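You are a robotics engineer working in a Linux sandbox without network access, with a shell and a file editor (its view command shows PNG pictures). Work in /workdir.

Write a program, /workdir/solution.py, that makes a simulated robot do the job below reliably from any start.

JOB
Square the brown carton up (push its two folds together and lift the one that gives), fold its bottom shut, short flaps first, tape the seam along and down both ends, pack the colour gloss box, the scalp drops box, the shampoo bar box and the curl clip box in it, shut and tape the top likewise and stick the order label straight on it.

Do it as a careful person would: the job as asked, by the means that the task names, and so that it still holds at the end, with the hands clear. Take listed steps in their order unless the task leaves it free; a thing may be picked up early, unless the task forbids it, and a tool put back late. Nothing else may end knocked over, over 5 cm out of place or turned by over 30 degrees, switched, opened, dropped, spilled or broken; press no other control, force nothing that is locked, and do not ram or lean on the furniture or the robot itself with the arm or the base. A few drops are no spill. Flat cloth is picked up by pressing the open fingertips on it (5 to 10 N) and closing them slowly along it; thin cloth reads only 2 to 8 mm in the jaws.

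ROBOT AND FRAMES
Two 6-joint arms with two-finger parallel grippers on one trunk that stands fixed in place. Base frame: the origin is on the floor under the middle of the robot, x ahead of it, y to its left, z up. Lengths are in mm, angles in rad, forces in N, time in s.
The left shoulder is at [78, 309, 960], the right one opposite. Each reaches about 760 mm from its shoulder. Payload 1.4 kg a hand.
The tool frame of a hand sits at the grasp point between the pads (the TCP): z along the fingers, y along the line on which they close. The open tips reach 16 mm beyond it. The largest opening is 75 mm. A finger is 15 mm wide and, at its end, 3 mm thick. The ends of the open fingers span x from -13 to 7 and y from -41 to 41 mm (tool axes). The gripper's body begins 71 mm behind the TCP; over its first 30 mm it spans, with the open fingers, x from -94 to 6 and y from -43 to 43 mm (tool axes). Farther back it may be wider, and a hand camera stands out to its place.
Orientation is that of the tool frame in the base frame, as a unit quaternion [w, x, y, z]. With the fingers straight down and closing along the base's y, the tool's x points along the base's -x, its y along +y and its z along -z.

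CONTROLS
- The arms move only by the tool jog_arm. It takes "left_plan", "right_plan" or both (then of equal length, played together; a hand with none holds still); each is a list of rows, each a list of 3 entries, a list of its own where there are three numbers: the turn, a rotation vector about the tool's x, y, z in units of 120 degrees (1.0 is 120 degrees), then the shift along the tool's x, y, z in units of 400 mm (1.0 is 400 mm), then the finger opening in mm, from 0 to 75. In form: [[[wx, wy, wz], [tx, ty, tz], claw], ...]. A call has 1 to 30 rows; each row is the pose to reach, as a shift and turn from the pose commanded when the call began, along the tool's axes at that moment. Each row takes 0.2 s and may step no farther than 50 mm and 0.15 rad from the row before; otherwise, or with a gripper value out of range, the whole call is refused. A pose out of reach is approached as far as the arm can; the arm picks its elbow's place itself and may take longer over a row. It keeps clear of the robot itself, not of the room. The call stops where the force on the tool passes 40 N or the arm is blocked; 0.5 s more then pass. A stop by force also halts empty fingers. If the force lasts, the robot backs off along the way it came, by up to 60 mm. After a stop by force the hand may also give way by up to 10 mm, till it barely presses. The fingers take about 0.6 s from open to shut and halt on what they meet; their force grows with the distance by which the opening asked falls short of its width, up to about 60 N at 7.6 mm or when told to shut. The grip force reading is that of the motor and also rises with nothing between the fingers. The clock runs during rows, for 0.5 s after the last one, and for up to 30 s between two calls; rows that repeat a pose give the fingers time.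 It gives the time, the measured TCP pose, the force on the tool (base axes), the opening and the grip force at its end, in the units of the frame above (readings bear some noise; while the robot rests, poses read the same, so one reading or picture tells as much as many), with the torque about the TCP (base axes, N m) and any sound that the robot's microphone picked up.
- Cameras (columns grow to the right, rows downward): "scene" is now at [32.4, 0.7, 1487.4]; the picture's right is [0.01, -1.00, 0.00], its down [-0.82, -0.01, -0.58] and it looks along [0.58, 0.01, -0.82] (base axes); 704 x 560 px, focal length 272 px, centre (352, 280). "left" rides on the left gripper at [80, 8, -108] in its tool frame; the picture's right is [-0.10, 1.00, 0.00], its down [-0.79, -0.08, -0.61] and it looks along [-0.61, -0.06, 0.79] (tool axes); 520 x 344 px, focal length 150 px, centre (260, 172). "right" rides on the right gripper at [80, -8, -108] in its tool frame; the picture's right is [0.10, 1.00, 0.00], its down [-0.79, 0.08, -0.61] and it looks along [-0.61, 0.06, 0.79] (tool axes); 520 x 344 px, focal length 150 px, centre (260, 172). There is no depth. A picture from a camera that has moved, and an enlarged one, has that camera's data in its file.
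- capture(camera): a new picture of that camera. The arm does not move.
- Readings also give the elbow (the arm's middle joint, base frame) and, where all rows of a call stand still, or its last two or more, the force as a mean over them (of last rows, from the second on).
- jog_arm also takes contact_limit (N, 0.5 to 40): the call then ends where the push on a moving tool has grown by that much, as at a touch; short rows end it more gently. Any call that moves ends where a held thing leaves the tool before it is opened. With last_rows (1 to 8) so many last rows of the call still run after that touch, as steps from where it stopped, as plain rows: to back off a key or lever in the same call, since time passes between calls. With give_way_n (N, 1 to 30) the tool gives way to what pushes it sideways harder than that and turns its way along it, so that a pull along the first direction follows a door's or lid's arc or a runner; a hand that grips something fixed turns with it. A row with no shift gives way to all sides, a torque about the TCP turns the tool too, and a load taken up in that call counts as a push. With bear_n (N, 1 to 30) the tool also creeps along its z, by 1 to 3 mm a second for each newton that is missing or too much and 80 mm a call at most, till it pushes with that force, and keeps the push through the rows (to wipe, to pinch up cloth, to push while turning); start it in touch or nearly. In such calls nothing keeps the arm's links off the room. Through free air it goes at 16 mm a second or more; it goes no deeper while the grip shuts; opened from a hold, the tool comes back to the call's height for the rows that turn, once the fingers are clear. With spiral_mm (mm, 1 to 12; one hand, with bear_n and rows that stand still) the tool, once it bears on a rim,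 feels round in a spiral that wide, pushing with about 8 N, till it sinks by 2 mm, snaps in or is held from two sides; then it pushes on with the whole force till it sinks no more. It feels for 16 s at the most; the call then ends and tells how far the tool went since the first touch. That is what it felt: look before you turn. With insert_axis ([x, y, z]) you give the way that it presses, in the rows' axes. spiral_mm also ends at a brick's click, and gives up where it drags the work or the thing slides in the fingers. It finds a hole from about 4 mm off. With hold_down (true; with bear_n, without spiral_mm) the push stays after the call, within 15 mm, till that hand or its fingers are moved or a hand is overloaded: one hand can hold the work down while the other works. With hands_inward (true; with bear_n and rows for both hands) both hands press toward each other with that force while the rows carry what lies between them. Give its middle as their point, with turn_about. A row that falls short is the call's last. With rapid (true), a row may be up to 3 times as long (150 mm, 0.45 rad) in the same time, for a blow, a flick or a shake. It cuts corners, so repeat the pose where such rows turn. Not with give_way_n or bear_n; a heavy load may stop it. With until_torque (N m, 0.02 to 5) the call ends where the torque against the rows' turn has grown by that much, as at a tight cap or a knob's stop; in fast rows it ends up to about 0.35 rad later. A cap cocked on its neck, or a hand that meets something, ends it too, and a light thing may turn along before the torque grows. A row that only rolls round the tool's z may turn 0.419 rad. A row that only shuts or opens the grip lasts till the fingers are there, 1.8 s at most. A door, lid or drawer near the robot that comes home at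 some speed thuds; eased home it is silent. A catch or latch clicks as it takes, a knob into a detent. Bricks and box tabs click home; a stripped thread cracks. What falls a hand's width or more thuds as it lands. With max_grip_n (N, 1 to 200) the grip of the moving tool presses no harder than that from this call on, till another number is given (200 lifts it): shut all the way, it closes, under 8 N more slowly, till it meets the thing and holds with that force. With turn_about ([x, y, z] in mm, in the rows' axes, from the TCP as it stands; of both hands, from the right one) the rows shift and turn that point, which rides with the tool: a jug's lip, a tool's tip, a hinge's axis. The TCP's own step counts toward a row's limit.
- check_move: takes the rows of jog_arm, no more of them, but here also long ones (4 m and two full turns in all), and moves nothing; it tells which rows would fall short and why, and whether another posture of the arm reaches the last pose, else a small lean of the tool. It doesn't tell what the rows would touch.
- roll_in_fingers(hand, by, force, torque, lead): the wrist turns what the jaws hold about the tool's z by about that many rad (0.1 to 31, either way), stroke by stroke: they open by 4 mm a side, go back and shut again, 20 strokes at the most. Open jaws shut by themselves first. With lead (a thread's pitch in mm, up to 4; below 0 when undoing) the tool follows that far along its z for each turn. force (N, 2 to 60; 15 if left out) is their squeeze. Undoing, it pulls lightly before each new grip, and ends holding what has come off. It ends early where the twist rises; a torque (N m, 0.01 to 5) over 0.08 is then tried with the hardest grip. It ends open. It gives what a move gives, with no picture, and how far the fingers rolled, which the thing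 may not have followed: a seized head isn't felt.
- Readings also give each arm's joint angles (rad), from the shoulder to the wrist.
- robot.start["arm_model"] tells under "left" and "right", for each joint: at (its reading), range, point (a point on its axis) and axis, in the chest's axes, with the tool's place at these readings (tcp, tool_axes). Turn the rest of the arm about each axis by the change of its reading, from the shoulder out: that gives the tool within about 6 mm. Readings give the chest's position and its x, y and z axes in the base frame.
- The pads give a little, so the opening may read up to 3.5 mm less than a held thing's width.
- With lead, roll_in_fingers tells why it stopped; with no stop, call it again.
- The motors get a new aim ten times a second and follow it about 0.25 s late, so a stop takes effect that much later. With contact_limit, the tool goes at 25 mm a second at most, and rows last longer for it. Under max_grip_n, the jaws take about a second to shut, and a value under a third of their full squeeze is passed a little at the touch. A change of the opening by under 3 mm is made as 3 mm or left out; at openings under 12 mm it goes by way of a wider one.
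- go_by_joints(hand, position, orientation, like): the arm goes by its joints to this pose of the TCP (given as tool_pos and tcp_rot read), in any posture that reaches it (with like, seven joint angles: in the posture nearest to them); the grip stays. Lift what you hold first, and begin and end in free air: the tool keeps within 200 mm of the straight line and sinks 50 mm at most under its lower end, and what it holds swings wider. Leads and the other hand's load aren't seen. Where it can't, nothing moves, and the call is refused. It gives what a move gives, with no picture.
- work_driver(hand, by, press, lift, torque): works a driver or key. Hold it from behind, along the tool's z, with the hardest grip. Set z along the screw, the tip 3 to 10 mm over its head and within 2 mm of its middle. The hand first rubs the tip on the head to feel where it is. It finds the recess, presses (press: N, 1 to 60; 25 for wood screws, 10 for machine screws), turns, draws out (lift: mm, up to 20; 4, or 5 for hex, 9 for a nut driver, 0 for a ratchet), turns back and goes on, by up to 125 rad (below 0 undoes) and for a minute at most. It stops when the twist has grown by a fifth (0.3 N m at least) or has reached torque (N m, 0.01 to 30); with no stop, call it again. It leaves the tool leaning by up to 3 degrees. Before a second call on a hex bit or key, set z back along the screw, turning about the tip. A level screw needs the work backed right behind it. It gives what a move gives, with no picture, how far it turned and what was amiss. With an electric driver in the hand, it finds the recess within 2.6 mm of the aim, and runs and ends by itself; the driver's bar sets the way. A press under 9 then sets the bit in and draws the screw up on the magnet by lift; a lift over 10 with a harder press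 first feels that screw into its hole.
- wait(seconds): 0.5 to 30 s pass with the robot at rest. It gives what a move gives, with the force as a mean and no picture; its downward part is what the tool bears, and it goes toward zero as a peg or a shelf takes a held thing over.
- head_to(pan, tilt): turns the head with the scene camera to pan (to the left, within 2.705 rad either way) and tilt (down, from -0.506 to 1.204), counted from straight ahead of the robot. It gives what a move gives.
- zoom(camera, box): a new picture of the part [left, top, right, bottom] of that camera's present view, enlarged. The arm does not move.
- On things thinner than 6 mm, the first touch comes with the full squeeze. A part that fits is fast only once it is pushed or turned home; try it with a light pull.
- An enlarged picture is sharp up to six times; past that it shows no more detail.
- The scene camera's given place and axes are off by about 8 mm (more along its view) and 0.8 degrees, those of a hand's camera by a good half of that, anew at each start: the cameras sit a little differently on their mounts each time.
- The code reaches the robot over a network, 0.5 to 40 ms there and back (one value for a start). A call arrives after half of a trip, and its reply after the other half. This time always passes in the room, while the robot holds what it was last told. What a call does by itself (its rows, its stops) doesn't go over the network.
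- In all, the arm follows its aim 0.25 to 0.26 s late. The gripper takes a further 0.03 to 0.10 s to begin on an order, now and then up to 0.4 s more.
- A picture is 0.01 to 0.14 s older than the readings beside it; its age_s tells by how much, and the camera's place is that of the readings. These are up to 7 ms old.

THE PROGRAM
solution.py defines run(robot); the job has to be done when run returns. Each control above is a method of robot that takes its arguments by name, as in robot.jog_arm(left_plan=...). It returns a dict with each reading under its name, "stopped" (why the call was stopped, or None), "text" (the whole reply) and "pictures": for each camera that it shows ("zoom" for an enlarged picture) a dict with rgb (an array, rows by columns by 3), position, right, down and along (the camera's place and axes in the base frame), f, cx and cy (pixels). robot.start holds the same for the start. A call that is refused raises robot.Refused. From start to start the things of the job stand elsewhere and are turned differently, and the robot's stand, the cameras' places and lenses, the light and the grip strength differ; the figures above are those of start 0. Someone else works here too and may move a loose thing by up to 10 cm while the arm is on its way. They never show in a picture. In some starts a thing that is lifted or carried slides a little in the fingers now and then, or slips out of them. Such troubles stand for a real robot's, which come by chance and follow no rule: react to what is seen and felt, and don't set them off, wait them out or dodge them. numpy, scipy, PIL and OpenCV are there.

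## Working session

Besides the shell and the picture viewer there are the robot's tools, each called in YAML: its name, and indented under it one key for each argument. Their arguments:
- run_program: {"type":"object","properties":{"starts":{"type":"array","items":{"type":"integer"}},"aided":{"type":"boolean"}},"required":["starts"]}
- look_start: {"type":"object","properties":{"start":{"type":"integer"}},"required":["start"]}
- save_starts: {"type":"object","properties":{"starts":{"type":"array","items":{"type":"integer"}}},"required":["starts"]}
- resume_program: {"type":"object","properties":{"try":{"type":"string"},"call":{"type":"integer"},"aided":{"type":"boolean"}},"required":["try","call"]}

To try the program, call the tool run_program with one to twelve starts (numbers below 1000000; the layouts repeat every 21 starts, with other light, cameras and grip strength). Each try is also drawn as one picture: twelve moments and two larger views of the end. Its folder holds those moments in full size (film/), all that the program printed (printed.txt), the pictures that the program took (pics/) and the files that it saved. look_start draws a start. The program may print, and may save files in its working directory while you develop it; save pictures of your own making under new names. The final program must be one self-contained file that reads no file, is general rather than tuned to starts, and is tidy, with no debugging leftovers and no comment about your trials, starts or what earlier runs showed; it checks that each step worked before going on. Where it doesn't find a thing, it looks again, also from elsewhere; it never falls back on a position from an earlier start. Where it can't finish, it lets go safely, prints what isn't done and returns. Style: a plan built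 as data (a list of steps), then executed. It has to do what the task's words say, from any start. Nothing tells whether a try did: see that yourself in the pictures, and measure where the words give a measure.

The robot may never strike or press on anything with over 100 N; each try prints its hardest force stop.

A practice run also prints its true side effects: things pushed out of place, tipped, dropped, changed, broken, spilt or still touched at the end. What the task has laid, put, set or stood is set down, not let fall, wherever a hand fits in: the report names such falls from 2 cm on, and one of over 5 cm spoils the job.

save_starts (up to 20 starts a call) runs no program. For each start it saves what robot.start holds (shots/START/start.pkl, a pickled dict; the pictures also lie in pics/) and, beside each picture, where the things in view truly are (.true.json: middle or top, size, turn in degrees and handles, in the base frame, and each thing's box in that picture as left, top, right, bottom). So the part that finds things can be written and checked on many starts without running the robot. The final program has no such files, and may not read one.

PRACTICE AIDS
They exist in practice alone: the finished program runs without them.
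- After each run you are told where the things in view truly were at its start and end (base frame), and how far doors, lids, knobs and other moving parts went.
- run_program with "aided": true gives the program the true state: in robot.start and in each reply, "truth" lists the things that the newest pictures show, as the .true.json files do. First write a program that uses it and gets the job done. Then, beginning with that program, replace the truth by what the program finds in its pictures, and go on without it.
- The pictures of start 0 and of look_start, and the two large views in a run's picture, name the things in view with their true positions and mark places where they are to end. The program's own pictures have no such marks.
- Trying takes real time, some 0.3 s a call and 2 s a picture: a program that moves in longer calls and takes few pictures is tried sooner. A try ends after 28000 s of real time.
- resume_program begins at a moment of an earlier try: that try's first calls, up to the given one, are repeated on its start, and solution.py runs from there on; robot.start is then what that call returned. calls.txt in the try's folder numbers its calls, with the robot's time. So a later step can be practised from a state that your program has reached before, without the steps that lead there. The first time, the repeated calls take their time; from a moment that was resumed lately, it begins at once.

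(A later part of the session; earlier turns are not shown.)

```bash
cd /workdir && cat src/64_carry.py src/62_survey.py; cat dev/x21.py dev/mk.sh dev/lg.sh dev/last.sh dev/all.sh
```

```text
# ---------------------------------------------------------------- taking, carrying and dragging

PACKING_REACH = 515.0


@dataclass(eq=False)
class Hold:
    """The tool's place and axes in a thing's own axes, the thing's width there, and by how much the jaws open wider."""
    p: np.ndarray
    R: np.ndarray
    width: float
    spare: float

    def on(self, thing, share=1.0):
        return Way(thing.at(*self.p), thing.axes @ self.R, min(self.width + share * self.spare, OPEN), ZERO, ZERO)


def on_handle(lean, side, back=0):
    return Hold(HANDLE - back * EX, frame(sin(lean) * EX - cos(lean) * EZ, y=side * EY), 22, 44)


def holds_of(name, size):
    """The ways to take a thing from above, each with its cost."""
    if name == GUN:
        return [(abs(lean) / 400 + back / 100, on_handle(lean, side, back)) for lean, side, back in product(range(-20, 41, 10), (1, -1), (0, 25))]
    holds = []
    for shift, lean, side in product((0, -0.15, 0.15, -0.3, 0.3), (0, -10, 10, -20, 20, -32, 32, -45, 45, -56, 56), (1, -1)):
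        R = frame(rot(EX, lean) @ -EZ, y=side * EX)
        holds.append((abs(shift) / 3 + abs(lean) / 600, Hold(vec(0, shift * size[1], size[2] / 2 - 15) - TIP * R[:, 2], R, size[0], 24)))
    return holds


def load_of(name, seat):
    if name == GUN:
        return Load(GUN_WEIGHT, seat.at(*GUN_MASS_CENTRE), np.array([(*seat.at(*sphere[:3]), sphere[3]) for sphere in GUN_SPHERES]))
    return Load(0.6, seat.centre, np.array([(*seat.at(0, f * seat.size[1], 0), 0.62 * seat.size[0]) for f in (-0.35, 0, 0.35)]))


def rise_from(job, thing):
    """How far a thing must rise to be clear of what is round it."""
    return job.carton.centre[2] + HEIGHT / 2 + FLAP + 14 - thing.corners()[:, 2].min() if job.carton.holds(thing) else 55.0


def hold_eases(job, name, thing, hand, hold, share):
    """How easily a hand takes or leaves a thing at this place, with the jaws so far open."""
    way, solids = hold.on(thing, share), job.solids(name)
    yield from job.body.eases(hand, [(way.moved(f * rise_from(job, thing) * EZ), solids) for f in (0, 1, 0.3, 0.6)], job.carton.holds(thing))
    yield gaps(job.body.arms[hand].spheres_at(way)[:6], job.solids(name, "table")).min() / 4 + 0.6


def best_carry(job, name, thing, goals, hands=tuple(SIDE), enough=np.inf):
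    """The hand, the hold and the goal, of these (cost, goal) pairs, with which the thing is most easily carried; and the ease."""
    picks = [(cost, hand, hold, least(hold_eases(job, name, thing, hand, hold, 1))) for hand in hands for cost, hold in holds_of(name, thing.size)]

    def checks(option):
        hand, hold, goal, ease = option
        yield ease
        yield from hold_eases(job, name, goal, hand, hold, 0.25)

    options = [(cost + more, (hand, hold, goal, ease)) for cost, hand, hold, ease in picks if ease > 0 for more, goal in goals]
    option, ease = best_of(options, checks, enough)
    return option and option[:3], ease


def either_way(box, cost=0.0):
    return [(cost, replace(box, axes=box.axes @ rot(EZ, turn))) for turn in (0, 180)]


def take(job, name, hand, hold):
    body, arm, known = job.body, job.body.arms[hand], job.things[name]
    job.travel(exact=1, **{hand: hold.on(known).moved(55 * EZ)})
    thing = seen_from(job, hand, name, known)
    if thing is None:
        raise Failed(f"the {name} is no longer where it was")
    body.move(**{hand: hold.on(thing).moved(26 * EZ)}, step=15, exact=1)
    body.move(**{hand: hold.on(thing)}, step=10, exact=2, tag='down')
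    if arm.miss()[0] > 8:
        raise Failed(f"the fingers do not get round the {name}")
    body.move(**{hand: Way(grip=0.0)}, hold=9, max_grip_n=200 if name == GUN else 14, tag='shut')
    if abs(arm.width - hold.width + 1) > 4:
        raise Failed(f"the {name} is not in the fingers")
    job.held = Held(name, hand, thing, arm.tool.local(thing))
    arm.load = load_of(name, job.held.seat)
    del job.things[name]
    body.move(**{hand: arm.goal.moved(60 * EZ)}, step=12, hold=1, tag='lift')
    check_held(job)


def check_held(job):
    if job.body.arms[job.held.hand].width < 3:
        raise Failed(f"the {job.held.name} has slipped out")


def reseat(job):
    """See how the thing now sits in the fingers: it may have slid or turned between them."""
    check_held(job)
    held, arm = job.held, job.body.arms[job.held.hand]
    kind = kind_for(held.name, held.seat)
    picture = job.eyes.look(held.hand)

    def seat(v):
        return Solid(v[:3], turned(v[3:]), ZERO).bears(held.seat)

    v, score = fit(lambda v: [arm.tool.bears(seat(v)).bears(part) for part in kind.shown], np.zeros(6), (5, 1, 5, 0.01, 0.07, 0.01),
                   [picture], [], kind.tint, (16, 7, 3))
    log('   reseat', v[:3], np.degrees(v[3:]), round(score, 2)); seat_truth(job, seat(v))
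    if score > 0.6:
        held.seat = seat(v)
        arm.load = load_of(held.name, held.seat)


def put(job, goal):
    body, held, rise = job.body, job.held, rise_from(job, goal)
    hand, arm = held.hand, job.body.arms[held.hand]
    job.travel(exact=1, **{hand: held.at(goal).moved(rise * EZ)})
    reseat(job)
    way = held.at(goal)
    for height in np.arange(rise, 30, -55):
        body.move(**{hand: way.moved(height * EZ)}, step=12, exact=1, tag='lower')
    body.move(**{hand: way.moved(6 * EZ)}, step=10, exact=2, tag='low')
    check_held(job)
    if arm.miss()[0] > 12:
        raise Failed(f"the {held.name} does not get down to its place")
    arm.load = Load()
    body.move(**{hand: way.moved(ZERO, -1.5 * EZ)}, step=3, hold=2, tag='set')
    free = replace(way, grip=min(arm.width + (40 if held.name == GUN else 12), OPEN))
    body.move(**{hand: free}, hold=2, max_grip_n=200)
    job.held, job.things[held.name] = None, goal
    body.move(**{hand: free.moved(25 * EZ)}, step=8, exact=1, tag='free')
    body.move(**{hand: free.moved(rise * EZ)}, step=15)


def carry(job, name, hand, hold, goal):
    log('carry', name, hand, hold.p, hold.R[:, 2].round(2).tolist(), place_of(job.things[name]), '->', place_of(goal))
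    take(job, name, hand, hold)
    put(job, goal)


def plan_drag(job, name, courses):
    among = job.solids(), job.solids(name)
    return job.aim(lambda h, R: [(touching(courses[h][k], -EZ, R), among[k]) for k in (0, -1)], dict.fromkeys(courses, downward(48)))


def drag(job, name, courses, force):
    """Drag a thing over the table with a fingertip of one or both hands pressed on it, through each hand's points."""
    body, R = job.body, feasible(plan_drag(job, name, courses), f"drag the {name}")

    def at(k, push):
        return {h: touching(points[k], -EZ, R[h], push) for h, points in courses.items()}

    job.travel(**at(0, -35))
    body.move(**at(0, -8), exact=2)
    body.move(**at(0, force), hold=1, tag='press')
    body.move(**{h: [touching(b, -EZ, R[h], force).moved(ZERO, force * (0.3 * unit(b - a + 1e-6) - EZ)) for a, b in zip(points, points[1:])]
                 for h, points in courses.items()}, step=6, hold=1, tag='slid')
    body.move(**at(-1, 0))
    body.move(**at(-1, -40))


def drag_box(job, name, point, shift):
    points = [point, point + shift]
    hand = max(SIDE, key=lambda h: plan_drag(job, name, {h: points})[1] - max(norm(p - shoulder_of(h)) for p in points) / 300)
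    drag(job, name, {hand: points}, 8)


def draw_near(job, name):
    """Drag a box that neither hand can take to where one can."""
    box, others = job.things[name], job.solids(name, "table")

    def checks(shift):
        yield job.on_table([box.moved(shift)]) / 15
        yield clearance([box.moved(f * shift) for f in (0.3, 0.6, 1)], others) / 8
        yield best_carry(job, name, box.moved(shift), [(0, box.moved(shift))], enough=1)[1]

    shifts = [far * heading(way) for far in (50, 80, 110, 140) for way in range(100, 261, 16)]
    shift = feasible(best_of([(norm(shift) / 400, shift) for shift in shifts], checks, 1), f"get at the {name}")
    log('draw near', name, box.centre, shift)
    drag_box(job, name, box.at(0, 0, box.size[2] / 2) - box.size[0] / 5 * unit(shift), shift)
    job.things[name] = box.moved(shift)


def plan_aside(job, name):
    """The carry that takes a box to a free place left of the carton's work, within easy reach of the left hand; and its ease."""
    (near, _), (_, left) = job.top()
    box, others, goals = job.things[name], job.solids(name, "table"), []
    for x, y, turn in grid((near + 40, 640, 25), (job.lane + 20, left - 20, 25), (-20, 21, 20)):
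        out = vec(x, y, 0) - level(shoulder_of("left"))
        spot = standing(x, y, TABLE, azimuth(out) - 90 + turn, box.size)
        if job.on_table([spot]) > 10 and spot.corners()[:, 1].min() > job.lane and (room := clearance([spot], others)) > 26:
            cost = max(abs(norm(out) - 420) - 70, 0) / 300 + abs(turn) / 200 + min(room, 80) / 600 + (left - y) / 1500
            goals += either_way(spot, cost)
    return best_carry(job, name, box, goals, enough=0.9)


def set_aside(job, name):
    for _ in range(3):
        how, ease = plan_aside(job, name)
        if ease > 0.25:
            return carry(job, name, *how)
        draw_near(job, name)
        find(job, name)
    raise Failed(f"no way to set the {name} aside")


def make_room(job):
    """Choose where the carton is to be worked on and where to be packed, and set the boxes that lie in its way aside."""
    fixed, near = job.solids("carton", "table", *BOXES), job.top()[0, 0]
    wanted = vec(max(near + 85, 420), -150)

    def checks(xy):
        yield (gaps(np.array([(*xy, z, 0) for z in (760, 820, 900)]), fixed).min() - 140) / 30

    spots = grid((near + 85, wanted[0] + 1, 5), (-250, -50, 10))
    job.work_spot = feasible(best_of([(norm(xy - wanted) / 300, xy) for xy in spots], checks), "stand the carton on the table")
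    ahead = max(near + 65, 380) - shoulder_of("left")[0]
    job.packing_spot = shoulder_of("left")[:2] + vec(ahead, -np.sqrt(PACKING_REACH**2 - ahead**2))
    job.lane = max(job.work_spot[1] + 190, job.packing_spot[1] + 165, job.carton.creases()[0][1] + 100)
    log('spots', job.work_spot, job.packing_spot, 'lane', job.lane)
    for name in BOXES:
        find(job, name)
    while strays := [name for name in BOXES if job.things[name].corners()[:, 1].min() < job.lane - 12]:
        name = max(strays, key=lambda name: plan_aside(job, name)[1] - job.things[name].centre[0] / 5000)
        set_aside(job, name)
        find(job, name)


# ---------------------------------------------------------------- the first look round

# Joint angles that show the table from many sides and tell each joint's error from the others', well above what lies there.
POSTURES = {
    "left": [(-0.17, 1.2, 0.63, 1.24, 0.41, 0.94), (0.65, 0.6, 0.86, 1.3, 1.88, 1.24), (1.05, 0.82, 0.94, 1.23, 2.56, 1.65),
             (0.08, 0.31, 2.66, -1.27, 0.78, 1.67), (0.52, -0.03, 2.76, -1.2, 1.46, 1.48), (-0.1, 0.48, 2.34, -1.15, 0.32, -1.11),
             (0.19, 0.12, 2.8, -1.2, 0.72, -1.73), (1.13, 0.95, 1.13, 1.23, 2.78, -0.91), (1.05, 0.77, 1.2, 1.23, 2.18, -0.58),
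             (0.29, 0.54, 1.44, 1.2, 1.06, -1.67)],
    "right": [(-0.62, 0.75, 1.43, 1.29, 0.66, 0.88), (-0.55, 0.41, 2.07, 1.02, 0.35, 1.37), (0.73, 0.9, 0.85, 1.14, 2.18, 0.29),
              (0.76, 0.84, 0.61, 0.91, 2.85, 1.85), (-0.04, 0.09, 2.51, -1.25, 0.61, 1.37), (0.81, -0.22, 2.81, -1.15, 2.08, 0.88),
              (0.24, -0.02, 2.81, -1.29, 2.4, -0.73), (1.11, 0.28, 2.61, -0.99, 2.8, -1.69), (0.72, 0.55, 1.76, 1.19, 2.91, -1.71),
              (0.11, 0.36, 1.23, 1.32, 1.51, -1.21)]}
IN_FRONT = ((250, 850), (-500, 450))
UNSEEN = TRUNK + [standing(800, 0, 0, 0, (1150, 2000, 835)), standing(800, -250, 0, 0, (440, 700, 1030))]


def look_round(job):
    """Take pictures from the head and from both hands, and learn the robot's own errors from them."""
    body, eyes = job.body, job.eyes

    def shot(picture):
        arm = body.arms.get(picture.camera)
        return picture, arm and arm.reading, landmarks(picture)

    body.travel(UNSEEN, **PARKED)
    eyes.turn_head(-0.15, 0.95)
    shots = [shot(eyes.look("scene", vec(*spot), 620)) for spot in ((720, -230, 860), (560, 100, 770), (500, -420, 760))]
    for hand, postures in POSTURES.items():
        for q in postures:
            body.travel(UNSEEN, **{hand: Way(*body.arms[hand].pose(q))})
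            shots.append(shot(eyes.look(hand)))
        body.travel(UNSEEN, **{hand: PARKED[hand]})
    return calibrate(eyes, shots)


def set_level(job, pictures):
    """The pictures do not tell how high the robot stands, but the height at which the things on the table then show does."""
    rises = []
    for kind in (FLAT_KIND, *(KINDS[name] for name in BOXES)):
        for place in kind.guesses(IN_FRONT, pictures[0])[:1]:
            place, score = fit(kind.parts, np.r_[place, 0], (8, 8, 5, 8), pictures, [], kind.tint, (30, 10, 4))
            rises += [place[3]] * (score > kind.sure)
    if len(rises) < 2:
        raise Failed("the things of the job are not to be seen")
    log('rises', np.array(rises))
    drop = np.median(rises) * EZ
    job.eyes.correct({**job.eyes.mounts, "scene": (job.eyes.mounts["scene"][0] - drop @ job.eyes.whole["scene"].R, job.eyes.mounts["scene"][1])},
                     {hand: (arm.zero, arm.shift - drop) for hand, arm in job.body.arms.items()})
    return [replace(picture, p=picture.p - drop) for picture in pictures]


def survey(job):
    pictures = look_round(job)
    pictures = set_level(job, [job.eyes.look("scene")] + pictures)

    def seek(name, kind, area):
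        place = kind.seek(area, pictures, [])
        if place is None:
            raise Failed(f"the {name} is not to be seen")
        return place

    def note(name, area):
        job.things[name] = KINDS[name].at(*seek(name, KINDS[name], area))

    note("table", ((500, 850), (-420, 50)))
    (near, far), (right, left) = job.top()
    note("leaflet", ((near + 300, far - 70), (right + 200, left - 200)))
    for name in (LABEL, GUN, *BOXES):
        note(name, job.top())
    job.carton = job.carton.placed(*seek("carton", FLAT_KIND, job.top(40)))
    job.things["label feeder"] = KINDS["label feeder"].at(*job.things[LABEL].at(26, 0, 0)[:2], job.things[LABEL].yaw)
STEPS=[('survey',survey),('room',make_room),('square',square_up),('stand',stand_up),('short',fold_short,BOTTOM),('long',fold_long,BOTTOM),
 ('tape1',tape,BOTTOM),('tape2',tape,BOTTOM),('upright',turn_upright)]+[(n.split()[0],pack,n) for n in BOXES]+[('gunback',return_gun)]
#!/bin/bash
# mk.sh experiment.py [run step] : solution.py = src/* + harness + experiment (+ the state after that step of that run)
cd /workdir
cat src/[1-8]*.py dev/harness.py $1 > solution.py
if [ -n "$2" ]; then d=$(ls -d runs/$2*); read n s < $d/state_$3.txt; echo "STATE='$s'" >> solution.py; echo "resume $(basename $d) call $n: $(grep "^$n " $d/calls.txt)"; fi
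python3 -m py_compile solution.py; date
#!/bin/bash
# lg.sh run [n lines] [grep -v pattern]
cut -c1-${W:-170} /workdir/runs/$1*/out.txt | sed 's/  */ /g; s/np.float64//g' | grep -v "~~~\|File \|^cwd\|\^^^\|${3:-zzzz}" | tail -${2:-40}
#!/bin/bash
# usage: last.sh ncols scale [first count] ; montage of zooms of last run
d=$(ls -d /workdir/runs/*/ | tail -1); [ -n "$RUN" ] && d=/workdir/runs/$RUN/
python3 - "$d" "$@" <<'PY'
import sys,glob,os
from PIL import Image, ImageDraw
d=sys.argv[1]; n=int(sys.argv[2]); s=float(sys.argv[3])
fs=sorted(glob.glob(d+'pics/*zoom.png'))
if len(sys.argv)>4:
    a=int(sys.argv[4]); fs=fs[a:]
    if len(sys.argv)>5: fs=fs[:int(sys.argv[5])]
w=int(704*s); h=max(int(w*Image.open(f).height/Image.open(f).width) for f in fs)
W=Image.new('RGB',(w*n,h*((len(fs)+n-1)//n)))
for j,f in enumerate(fs):
    im=Image.open(f).convert("RGB"); im=im.rotate(180) if im.width==520 and os.environ.get("FLIP") else im; im=im.resize((w,int(im.height*w/im.width)),Image.LANCZOS); ImageDraw.Draw(im).text((3,3),f.split('/')[-1][:-9],fill=(0,255,255))
    W.paste(im,(w*(j%n),h*(j//n)))
W.save('/workdir/v/a.png'); print(d,len(fs))
PY
#!/bin/bash
# all.sh last from K... : dry runs, two at a time
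export OMP_NUM_THREADS=1; last=$1; from=$2; shift 2; [ $from = - ] && from=
printf '%s\n' "$@" | xargs -P2 -I{} sh -c "echo {} \$(python3 /workdir/dev/fake.py {} $last $from 2>&1 | tail -1) \$(grep -c '^carry' /tmp/fake/{}/out.txt) carries \$(grep -c '!!\|no route' /tmp/fake/{}/out.txt) warn \$(grep '^==' /tmp/fake/{}/out.txt | tail -1) \$(grep 'Failed:\|Error' /tmp/fake/{}/out.txt | tail -1)"
```

```bash
cd /workdir && cat dev/harness.py
```

```text
# ================================================================ development harness
import pickle, base64, time, traceback, json
np.set_printoptions(precision=1, suppress=True, linewidth=200)


def log(*a):
    with open('out.txt', 'a') as f: print(*a, file=f)


class Proxy:
    def __init__(self, robot, n=0):
        self.r, self.n, self.start, self.Refused = robot, n, robot.start, robot.Refused
        self.truth = robot.start.get('truth'); self.read = {k: list(map(float, np.atleast_1d(v))) for k, v in robot.start.items() if k.startswith(('left_', 'right_'))}
    def __getattr__(self, name):
        f = getattr(self.r, name)
        def call(**k):
            self.n += 1
            out = f(**k)
            if 'left_tool_pos' in out: self.read = {k: list(map(float, np.atleast_1d(v))) for k, v in out.items() if k.startswith(('left_', 'right_'))}
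            if name in ('capture', 'zoom'):
                self.truth = out.get('truth')
                with open('truth.jsonl', 'a') as g: g.write(json.dumps(dict(n=self.n, call=name, args=k, read=self.read, truth=self.truth)) + '\n')
            if out.get('stopped'): log('  STOP', self.n, out['stopped'])
            return out
        return call
    def __reduce__(self): return (dict, ())


_move = Body.move
def move(self, left=None, right=None, tag='', **k):
    for h, ws in (('left', left), ('right', right)):
        if ws is not None:
            last = self.arms[h].goal; m = 9
            for w in ws if isinstance(ws, list) else [ws]:
                last = w.after(last); m = min(m, self.arms[h].margin(last))
            if m < 0.04: log('  !! reach', tag, h, round(m, 2))
    ok = _move(self, left, right, **k)
    if tag:
        for h, ws in (('left', left), ('right', right)):
            a = self.arms[h]
            if ws is not None: log(f"  {tag} #{self.robot.n} t={self.last['t']} {h[0]} tip={a.tip} e={a.p - a.goal.p} re={np.degrees(rotvec(a.R @ a.goal.R.T))} w={a.width}")
    for h, ws in (('left', left), ('right', right)):
        a = self.arms[h]
        if ws is not None and not a.goal.force.any() and a.miss()[0] > (4.5 if k.get('exact') else 22):
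            log(f"  ?? {tag} #{self.robot.n} {h[0]} e={a.p - a.goal.p} p={a.p} q={a.q.round(2).tolist()} dq={np.degrees(a.solve(a.goal) - a.q)} cmd={np.degrees(a.command - a.reading)} apart={apart(*[b.spheres(b.q, b.goal.grip) for b in self.arms.values()]):.0f} trunk={gaps(a.spheres(a.q, a.goal.grip), TRUNK).min():.0f}")
    return ok
Body.move = move


_nodes = Router.nodes
def nodes(self):
    out = _nodes(self)
    if out is None: log('  no route', self.arm.hand, [(int(g.argmin()), round(float(g.min()))) for _, g in self.ends], len(self.retreats(self.start)), len(self.retreats(self.end)), self.start.round(2).tolist(), self.end.round(2).tolist())
    return out
Router.nodes = nodes


def project(pic, X):
    d = np.asarray(X, float) - pic["position"]
    z = d @ pic["along"]
    return np.stack([pic["cx"] + pic["f"] * (d @ pic["right"]) / z, pic["cy"] + pic["f"] * (d @ pic["down"]) / z], -1)


def peek(job, X, size, cam='scene'):
    """zoom picture round X"""
    robot = job.body.robot
    if cam != 'scene' or getattr(job, '_scene', None) is None:
        base = robot.capture(camera=cam)['pictures'][cam]
        base = dict(base, shape=base['rgb'].shape, rgb=None)
        if cam == 'scene': job._scene = base
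    else: base = job._scene
    u, v = project(base, X); H, W = base['shape'][:2]
    w = min(W, size * base['f'] / ((np.array(X) - base['position']) @ base['along'])); h = w * H / W
    u = np.clip(u, w / 2, W - w / 2); v = np.clip(v, h / 2, H - h / 2)
    return robot.zoom(camera=cam, box=[int(u - w / 2), int(v - h / 2), int(u + w / 2), int(v + h / 2)])['pictures']['zoom']


def true_carton(truth, prior):
    T = {t['name'].replace('brown carton', '').strip(): t for t in truth if t['name'].startswith('brown carton')}
    c = replace(prior, flaps=dict(prior.flaps))
    for w in ('right', 'left', 'back'):
        if w + ' wall' in T: c.angle = T[w + ' wall']['now'] if w != 'back' else 180 - T['back wall']['now']
    for (w, e) in c.flaps:
        k = f"{w} {'top' if e > 0 else 'bottom'} flap"
        if k in T: c.flaps[w, e] = T[k]['now']
    def at(x): return replace(c, centre=c.centre + x[:3], axes=Rotation.from_rotvec(x[3:] / 100).as_matrix() @ c.axes)
    def res(x):
        m = at(x); r = [x * 0.01]
        for w in WALLS:
            k = '' if w == 'front' else w + ' wall'
            if k in T: r.append(m.wall(w).centre - T[k]['centre'])
            for e in (-1, 1):
                k = f"{w} {'top' if e > 0 else 'bottom'} flap"
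                if k in T: r.append(m.hinge(w, e)[0] - T[k]['pivot'])
        return np.concatenate(r)
    s = optimize.least_squares(res, np.zeros(6))
    return at(s.x), float(np.abs(s.fun).max()), T


def brief(c):
    return f"{c.centre} psi={c.yaw:.1f} ang={c.angle:.1f} " + ' '.join(f"{w[0]}{'bt'[e > 0]}={a:.0f}" for (w, e), a in c.flaps.items() if abs(a) > 2)


def see(job, tag='', size=620, snap=True):
    if snap: peek(job, job.carton.centre, size)
    if not job.body.robot.truth: return
    c, err, T = true_carton(job.body.robot.truth, job.carton)
    up = c.axes[:, np.argmax(np.abs(c.axes[2]))]; up = up * np.sign(up[2])
    log(f"  TRUE {tag} #{job.body.robot.n} {brief(c)} up={(up[:2]*57.3)} n={len(T)}")


_fit_carton = fit_carton
SCORES = []
def fit_carton(job, *a, **k):
    c, score = _fit_carton(job, *a, **k); SCORES.append(round(score, 2))
    return c, score


_measure = measure
def measure(job, *a, **k):
    was = job.carton; SCORES.clear()
    try: c = _measure(job, *a, **k)
    except Failed: log('  unseen', SCORES); see(job, snap=False); raise
    log(f"  seen #{job.body.robot.n} {brief(c)} s={SCORES} moved={c.centre[:2] - was.centre[:2]} {wrap(c.yaw - was.yaw):.1f}")
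    see(job, snap=False)
    return c


def seat_truth(job, seat):
    t = truth_of(job, job.held.name)
    if t: log('      true', t, 'est', job.body.arms[job.held.hand].tool.bears(seat).centre, 'was', job.body.arms[job.held.hand].tool.bears(job.held.seat).centre)


def truth_of(job, name):
    t = [t for t in job.body.robot.truth or [] if t['name'] == {GUN: 'red tape gun'}.get(name, name)]
    return t and (t[0]['centre'], t[0]['yaw'], t[0]['tilt'])


def recorded(name):
    f = globals()[name]
    def g(job, *a, **k):
        if isinstance(job.body.robot.r, object) and hasattr(job.body.robot.r, 'zoom'):
            last = job.body.last; job.body.last = {k: v for k, v in last.items() if k not in ('pictures', 'truth', 'arm_model', 'text')}
            with open('cases.txt', 'a') as out: out.write(base64.b64encode(pickle.dumps((name, job.body.robot.n, freeze((job, a, k))))).decode() + '\n')
            job.body.last = last
        return f(job, *a, **k)
    globals()[name] = g


for _name in ('measure', 'find', 'seen_from', 'reseat'): recorded(_name)


def run(robot):
    g = globals()
    first = 0
    log('cwd', __import__('os').getcwd(), sorted(robot.start)[:30])
    if g.get('STATE'):
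        first, n, job = pickle.loads(base64.b64decode(STATE))
        job = thaw(job); job.body.robot = Proxy(robot, n)
    else:
        job = Job(Proxy(robot))
    names = [s[0] for s in STEPS]
    if isinstance(first, str): first = names.index(first) + 1
    for name, step, *args in STEPS[first:]:
        t0 = time.process_time()
        try:
            attempt(job, step, args) if g.get('RETRY') else step(job, *args)
        except Exception:
            log(traceback.format_exc()[-700:]); print('failed in', name); return
        log(f"== {name} done #{job.body.robot.n} t={job.body.last['t']} cpu={time.process_time() - t0:.1f}")
        job.body.last = {k: v for k, v in job.body.last.items() if k not in ('pictures', 'truth', 'arm_model')}
        with open(f'state_{name}.txt', 'w') as f:
            f.write(f"{job.body.robot.n} " + base64.b64encode(pickle.dumps((name, job.body.robot.n, freeze(job)))).decode())


def freeze(o):
    if isinstance(o, Proxy): return None
    if isinstance(o, Eyes): return ('__obj__', 'Eyes', freeze(dict(mounts=o.mounts, whole={k: replace(p, rgb=p.rgb.shape, hidden=None) for k, p in o.whole.items()})))
    if isinstance(o, np.ndarray): return ('__array__', o.tolist(), o.shape, str(o.dtype))
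    if isinstance(o, dict): return {k: freeze(v) for k, v in o.items()}
    if isinstance(o, list): return [freeze(v) for v in o]
    if isinstance(o, tuple): return tuple(freeze(v) for v in o)
    if isinstance(o, np.generic): return o.item()
    if isinstance(o, type({}.keys())): return list(o)
    if type(o).__name__ in globals() and hasattr(o, '__dict__'): return ('__obj__', type(o).__name__, freeze(vars(o)))
    return o


def thaw(o):
    if isinstance(o, tuple) and o and isinstance(o[0], str) and o[0] == '__array__': return np.array(o[1], o[3]).reshape(o[2])
    if isinstance(o, tuple) and o and isinstance(o[0], str) and o[0] == '__obj__':
        x = object.__new__(globals()[o[1]]); x.__dict__.update(thaw(o[2]))
        if isinstance(x, Picture): x.rgb = np.zeros(x.rgb, np.uint8)
        if isinstance(x, Job) and hasattr(x, 'eyes'): x.eyes.body = x.body
        if isinstance(x, Body): x.left, x.right = x.arms['left'], x.arms['right']
        return x
    if isinstance(o, dict): return {k: thaw(v) for k, v in o.items()}
    if isinstance(o, list): return [thaw(v) for v in o]
    if isinstance(o, tuple): return tuple(thaw(v) for v in o)
    return o
```

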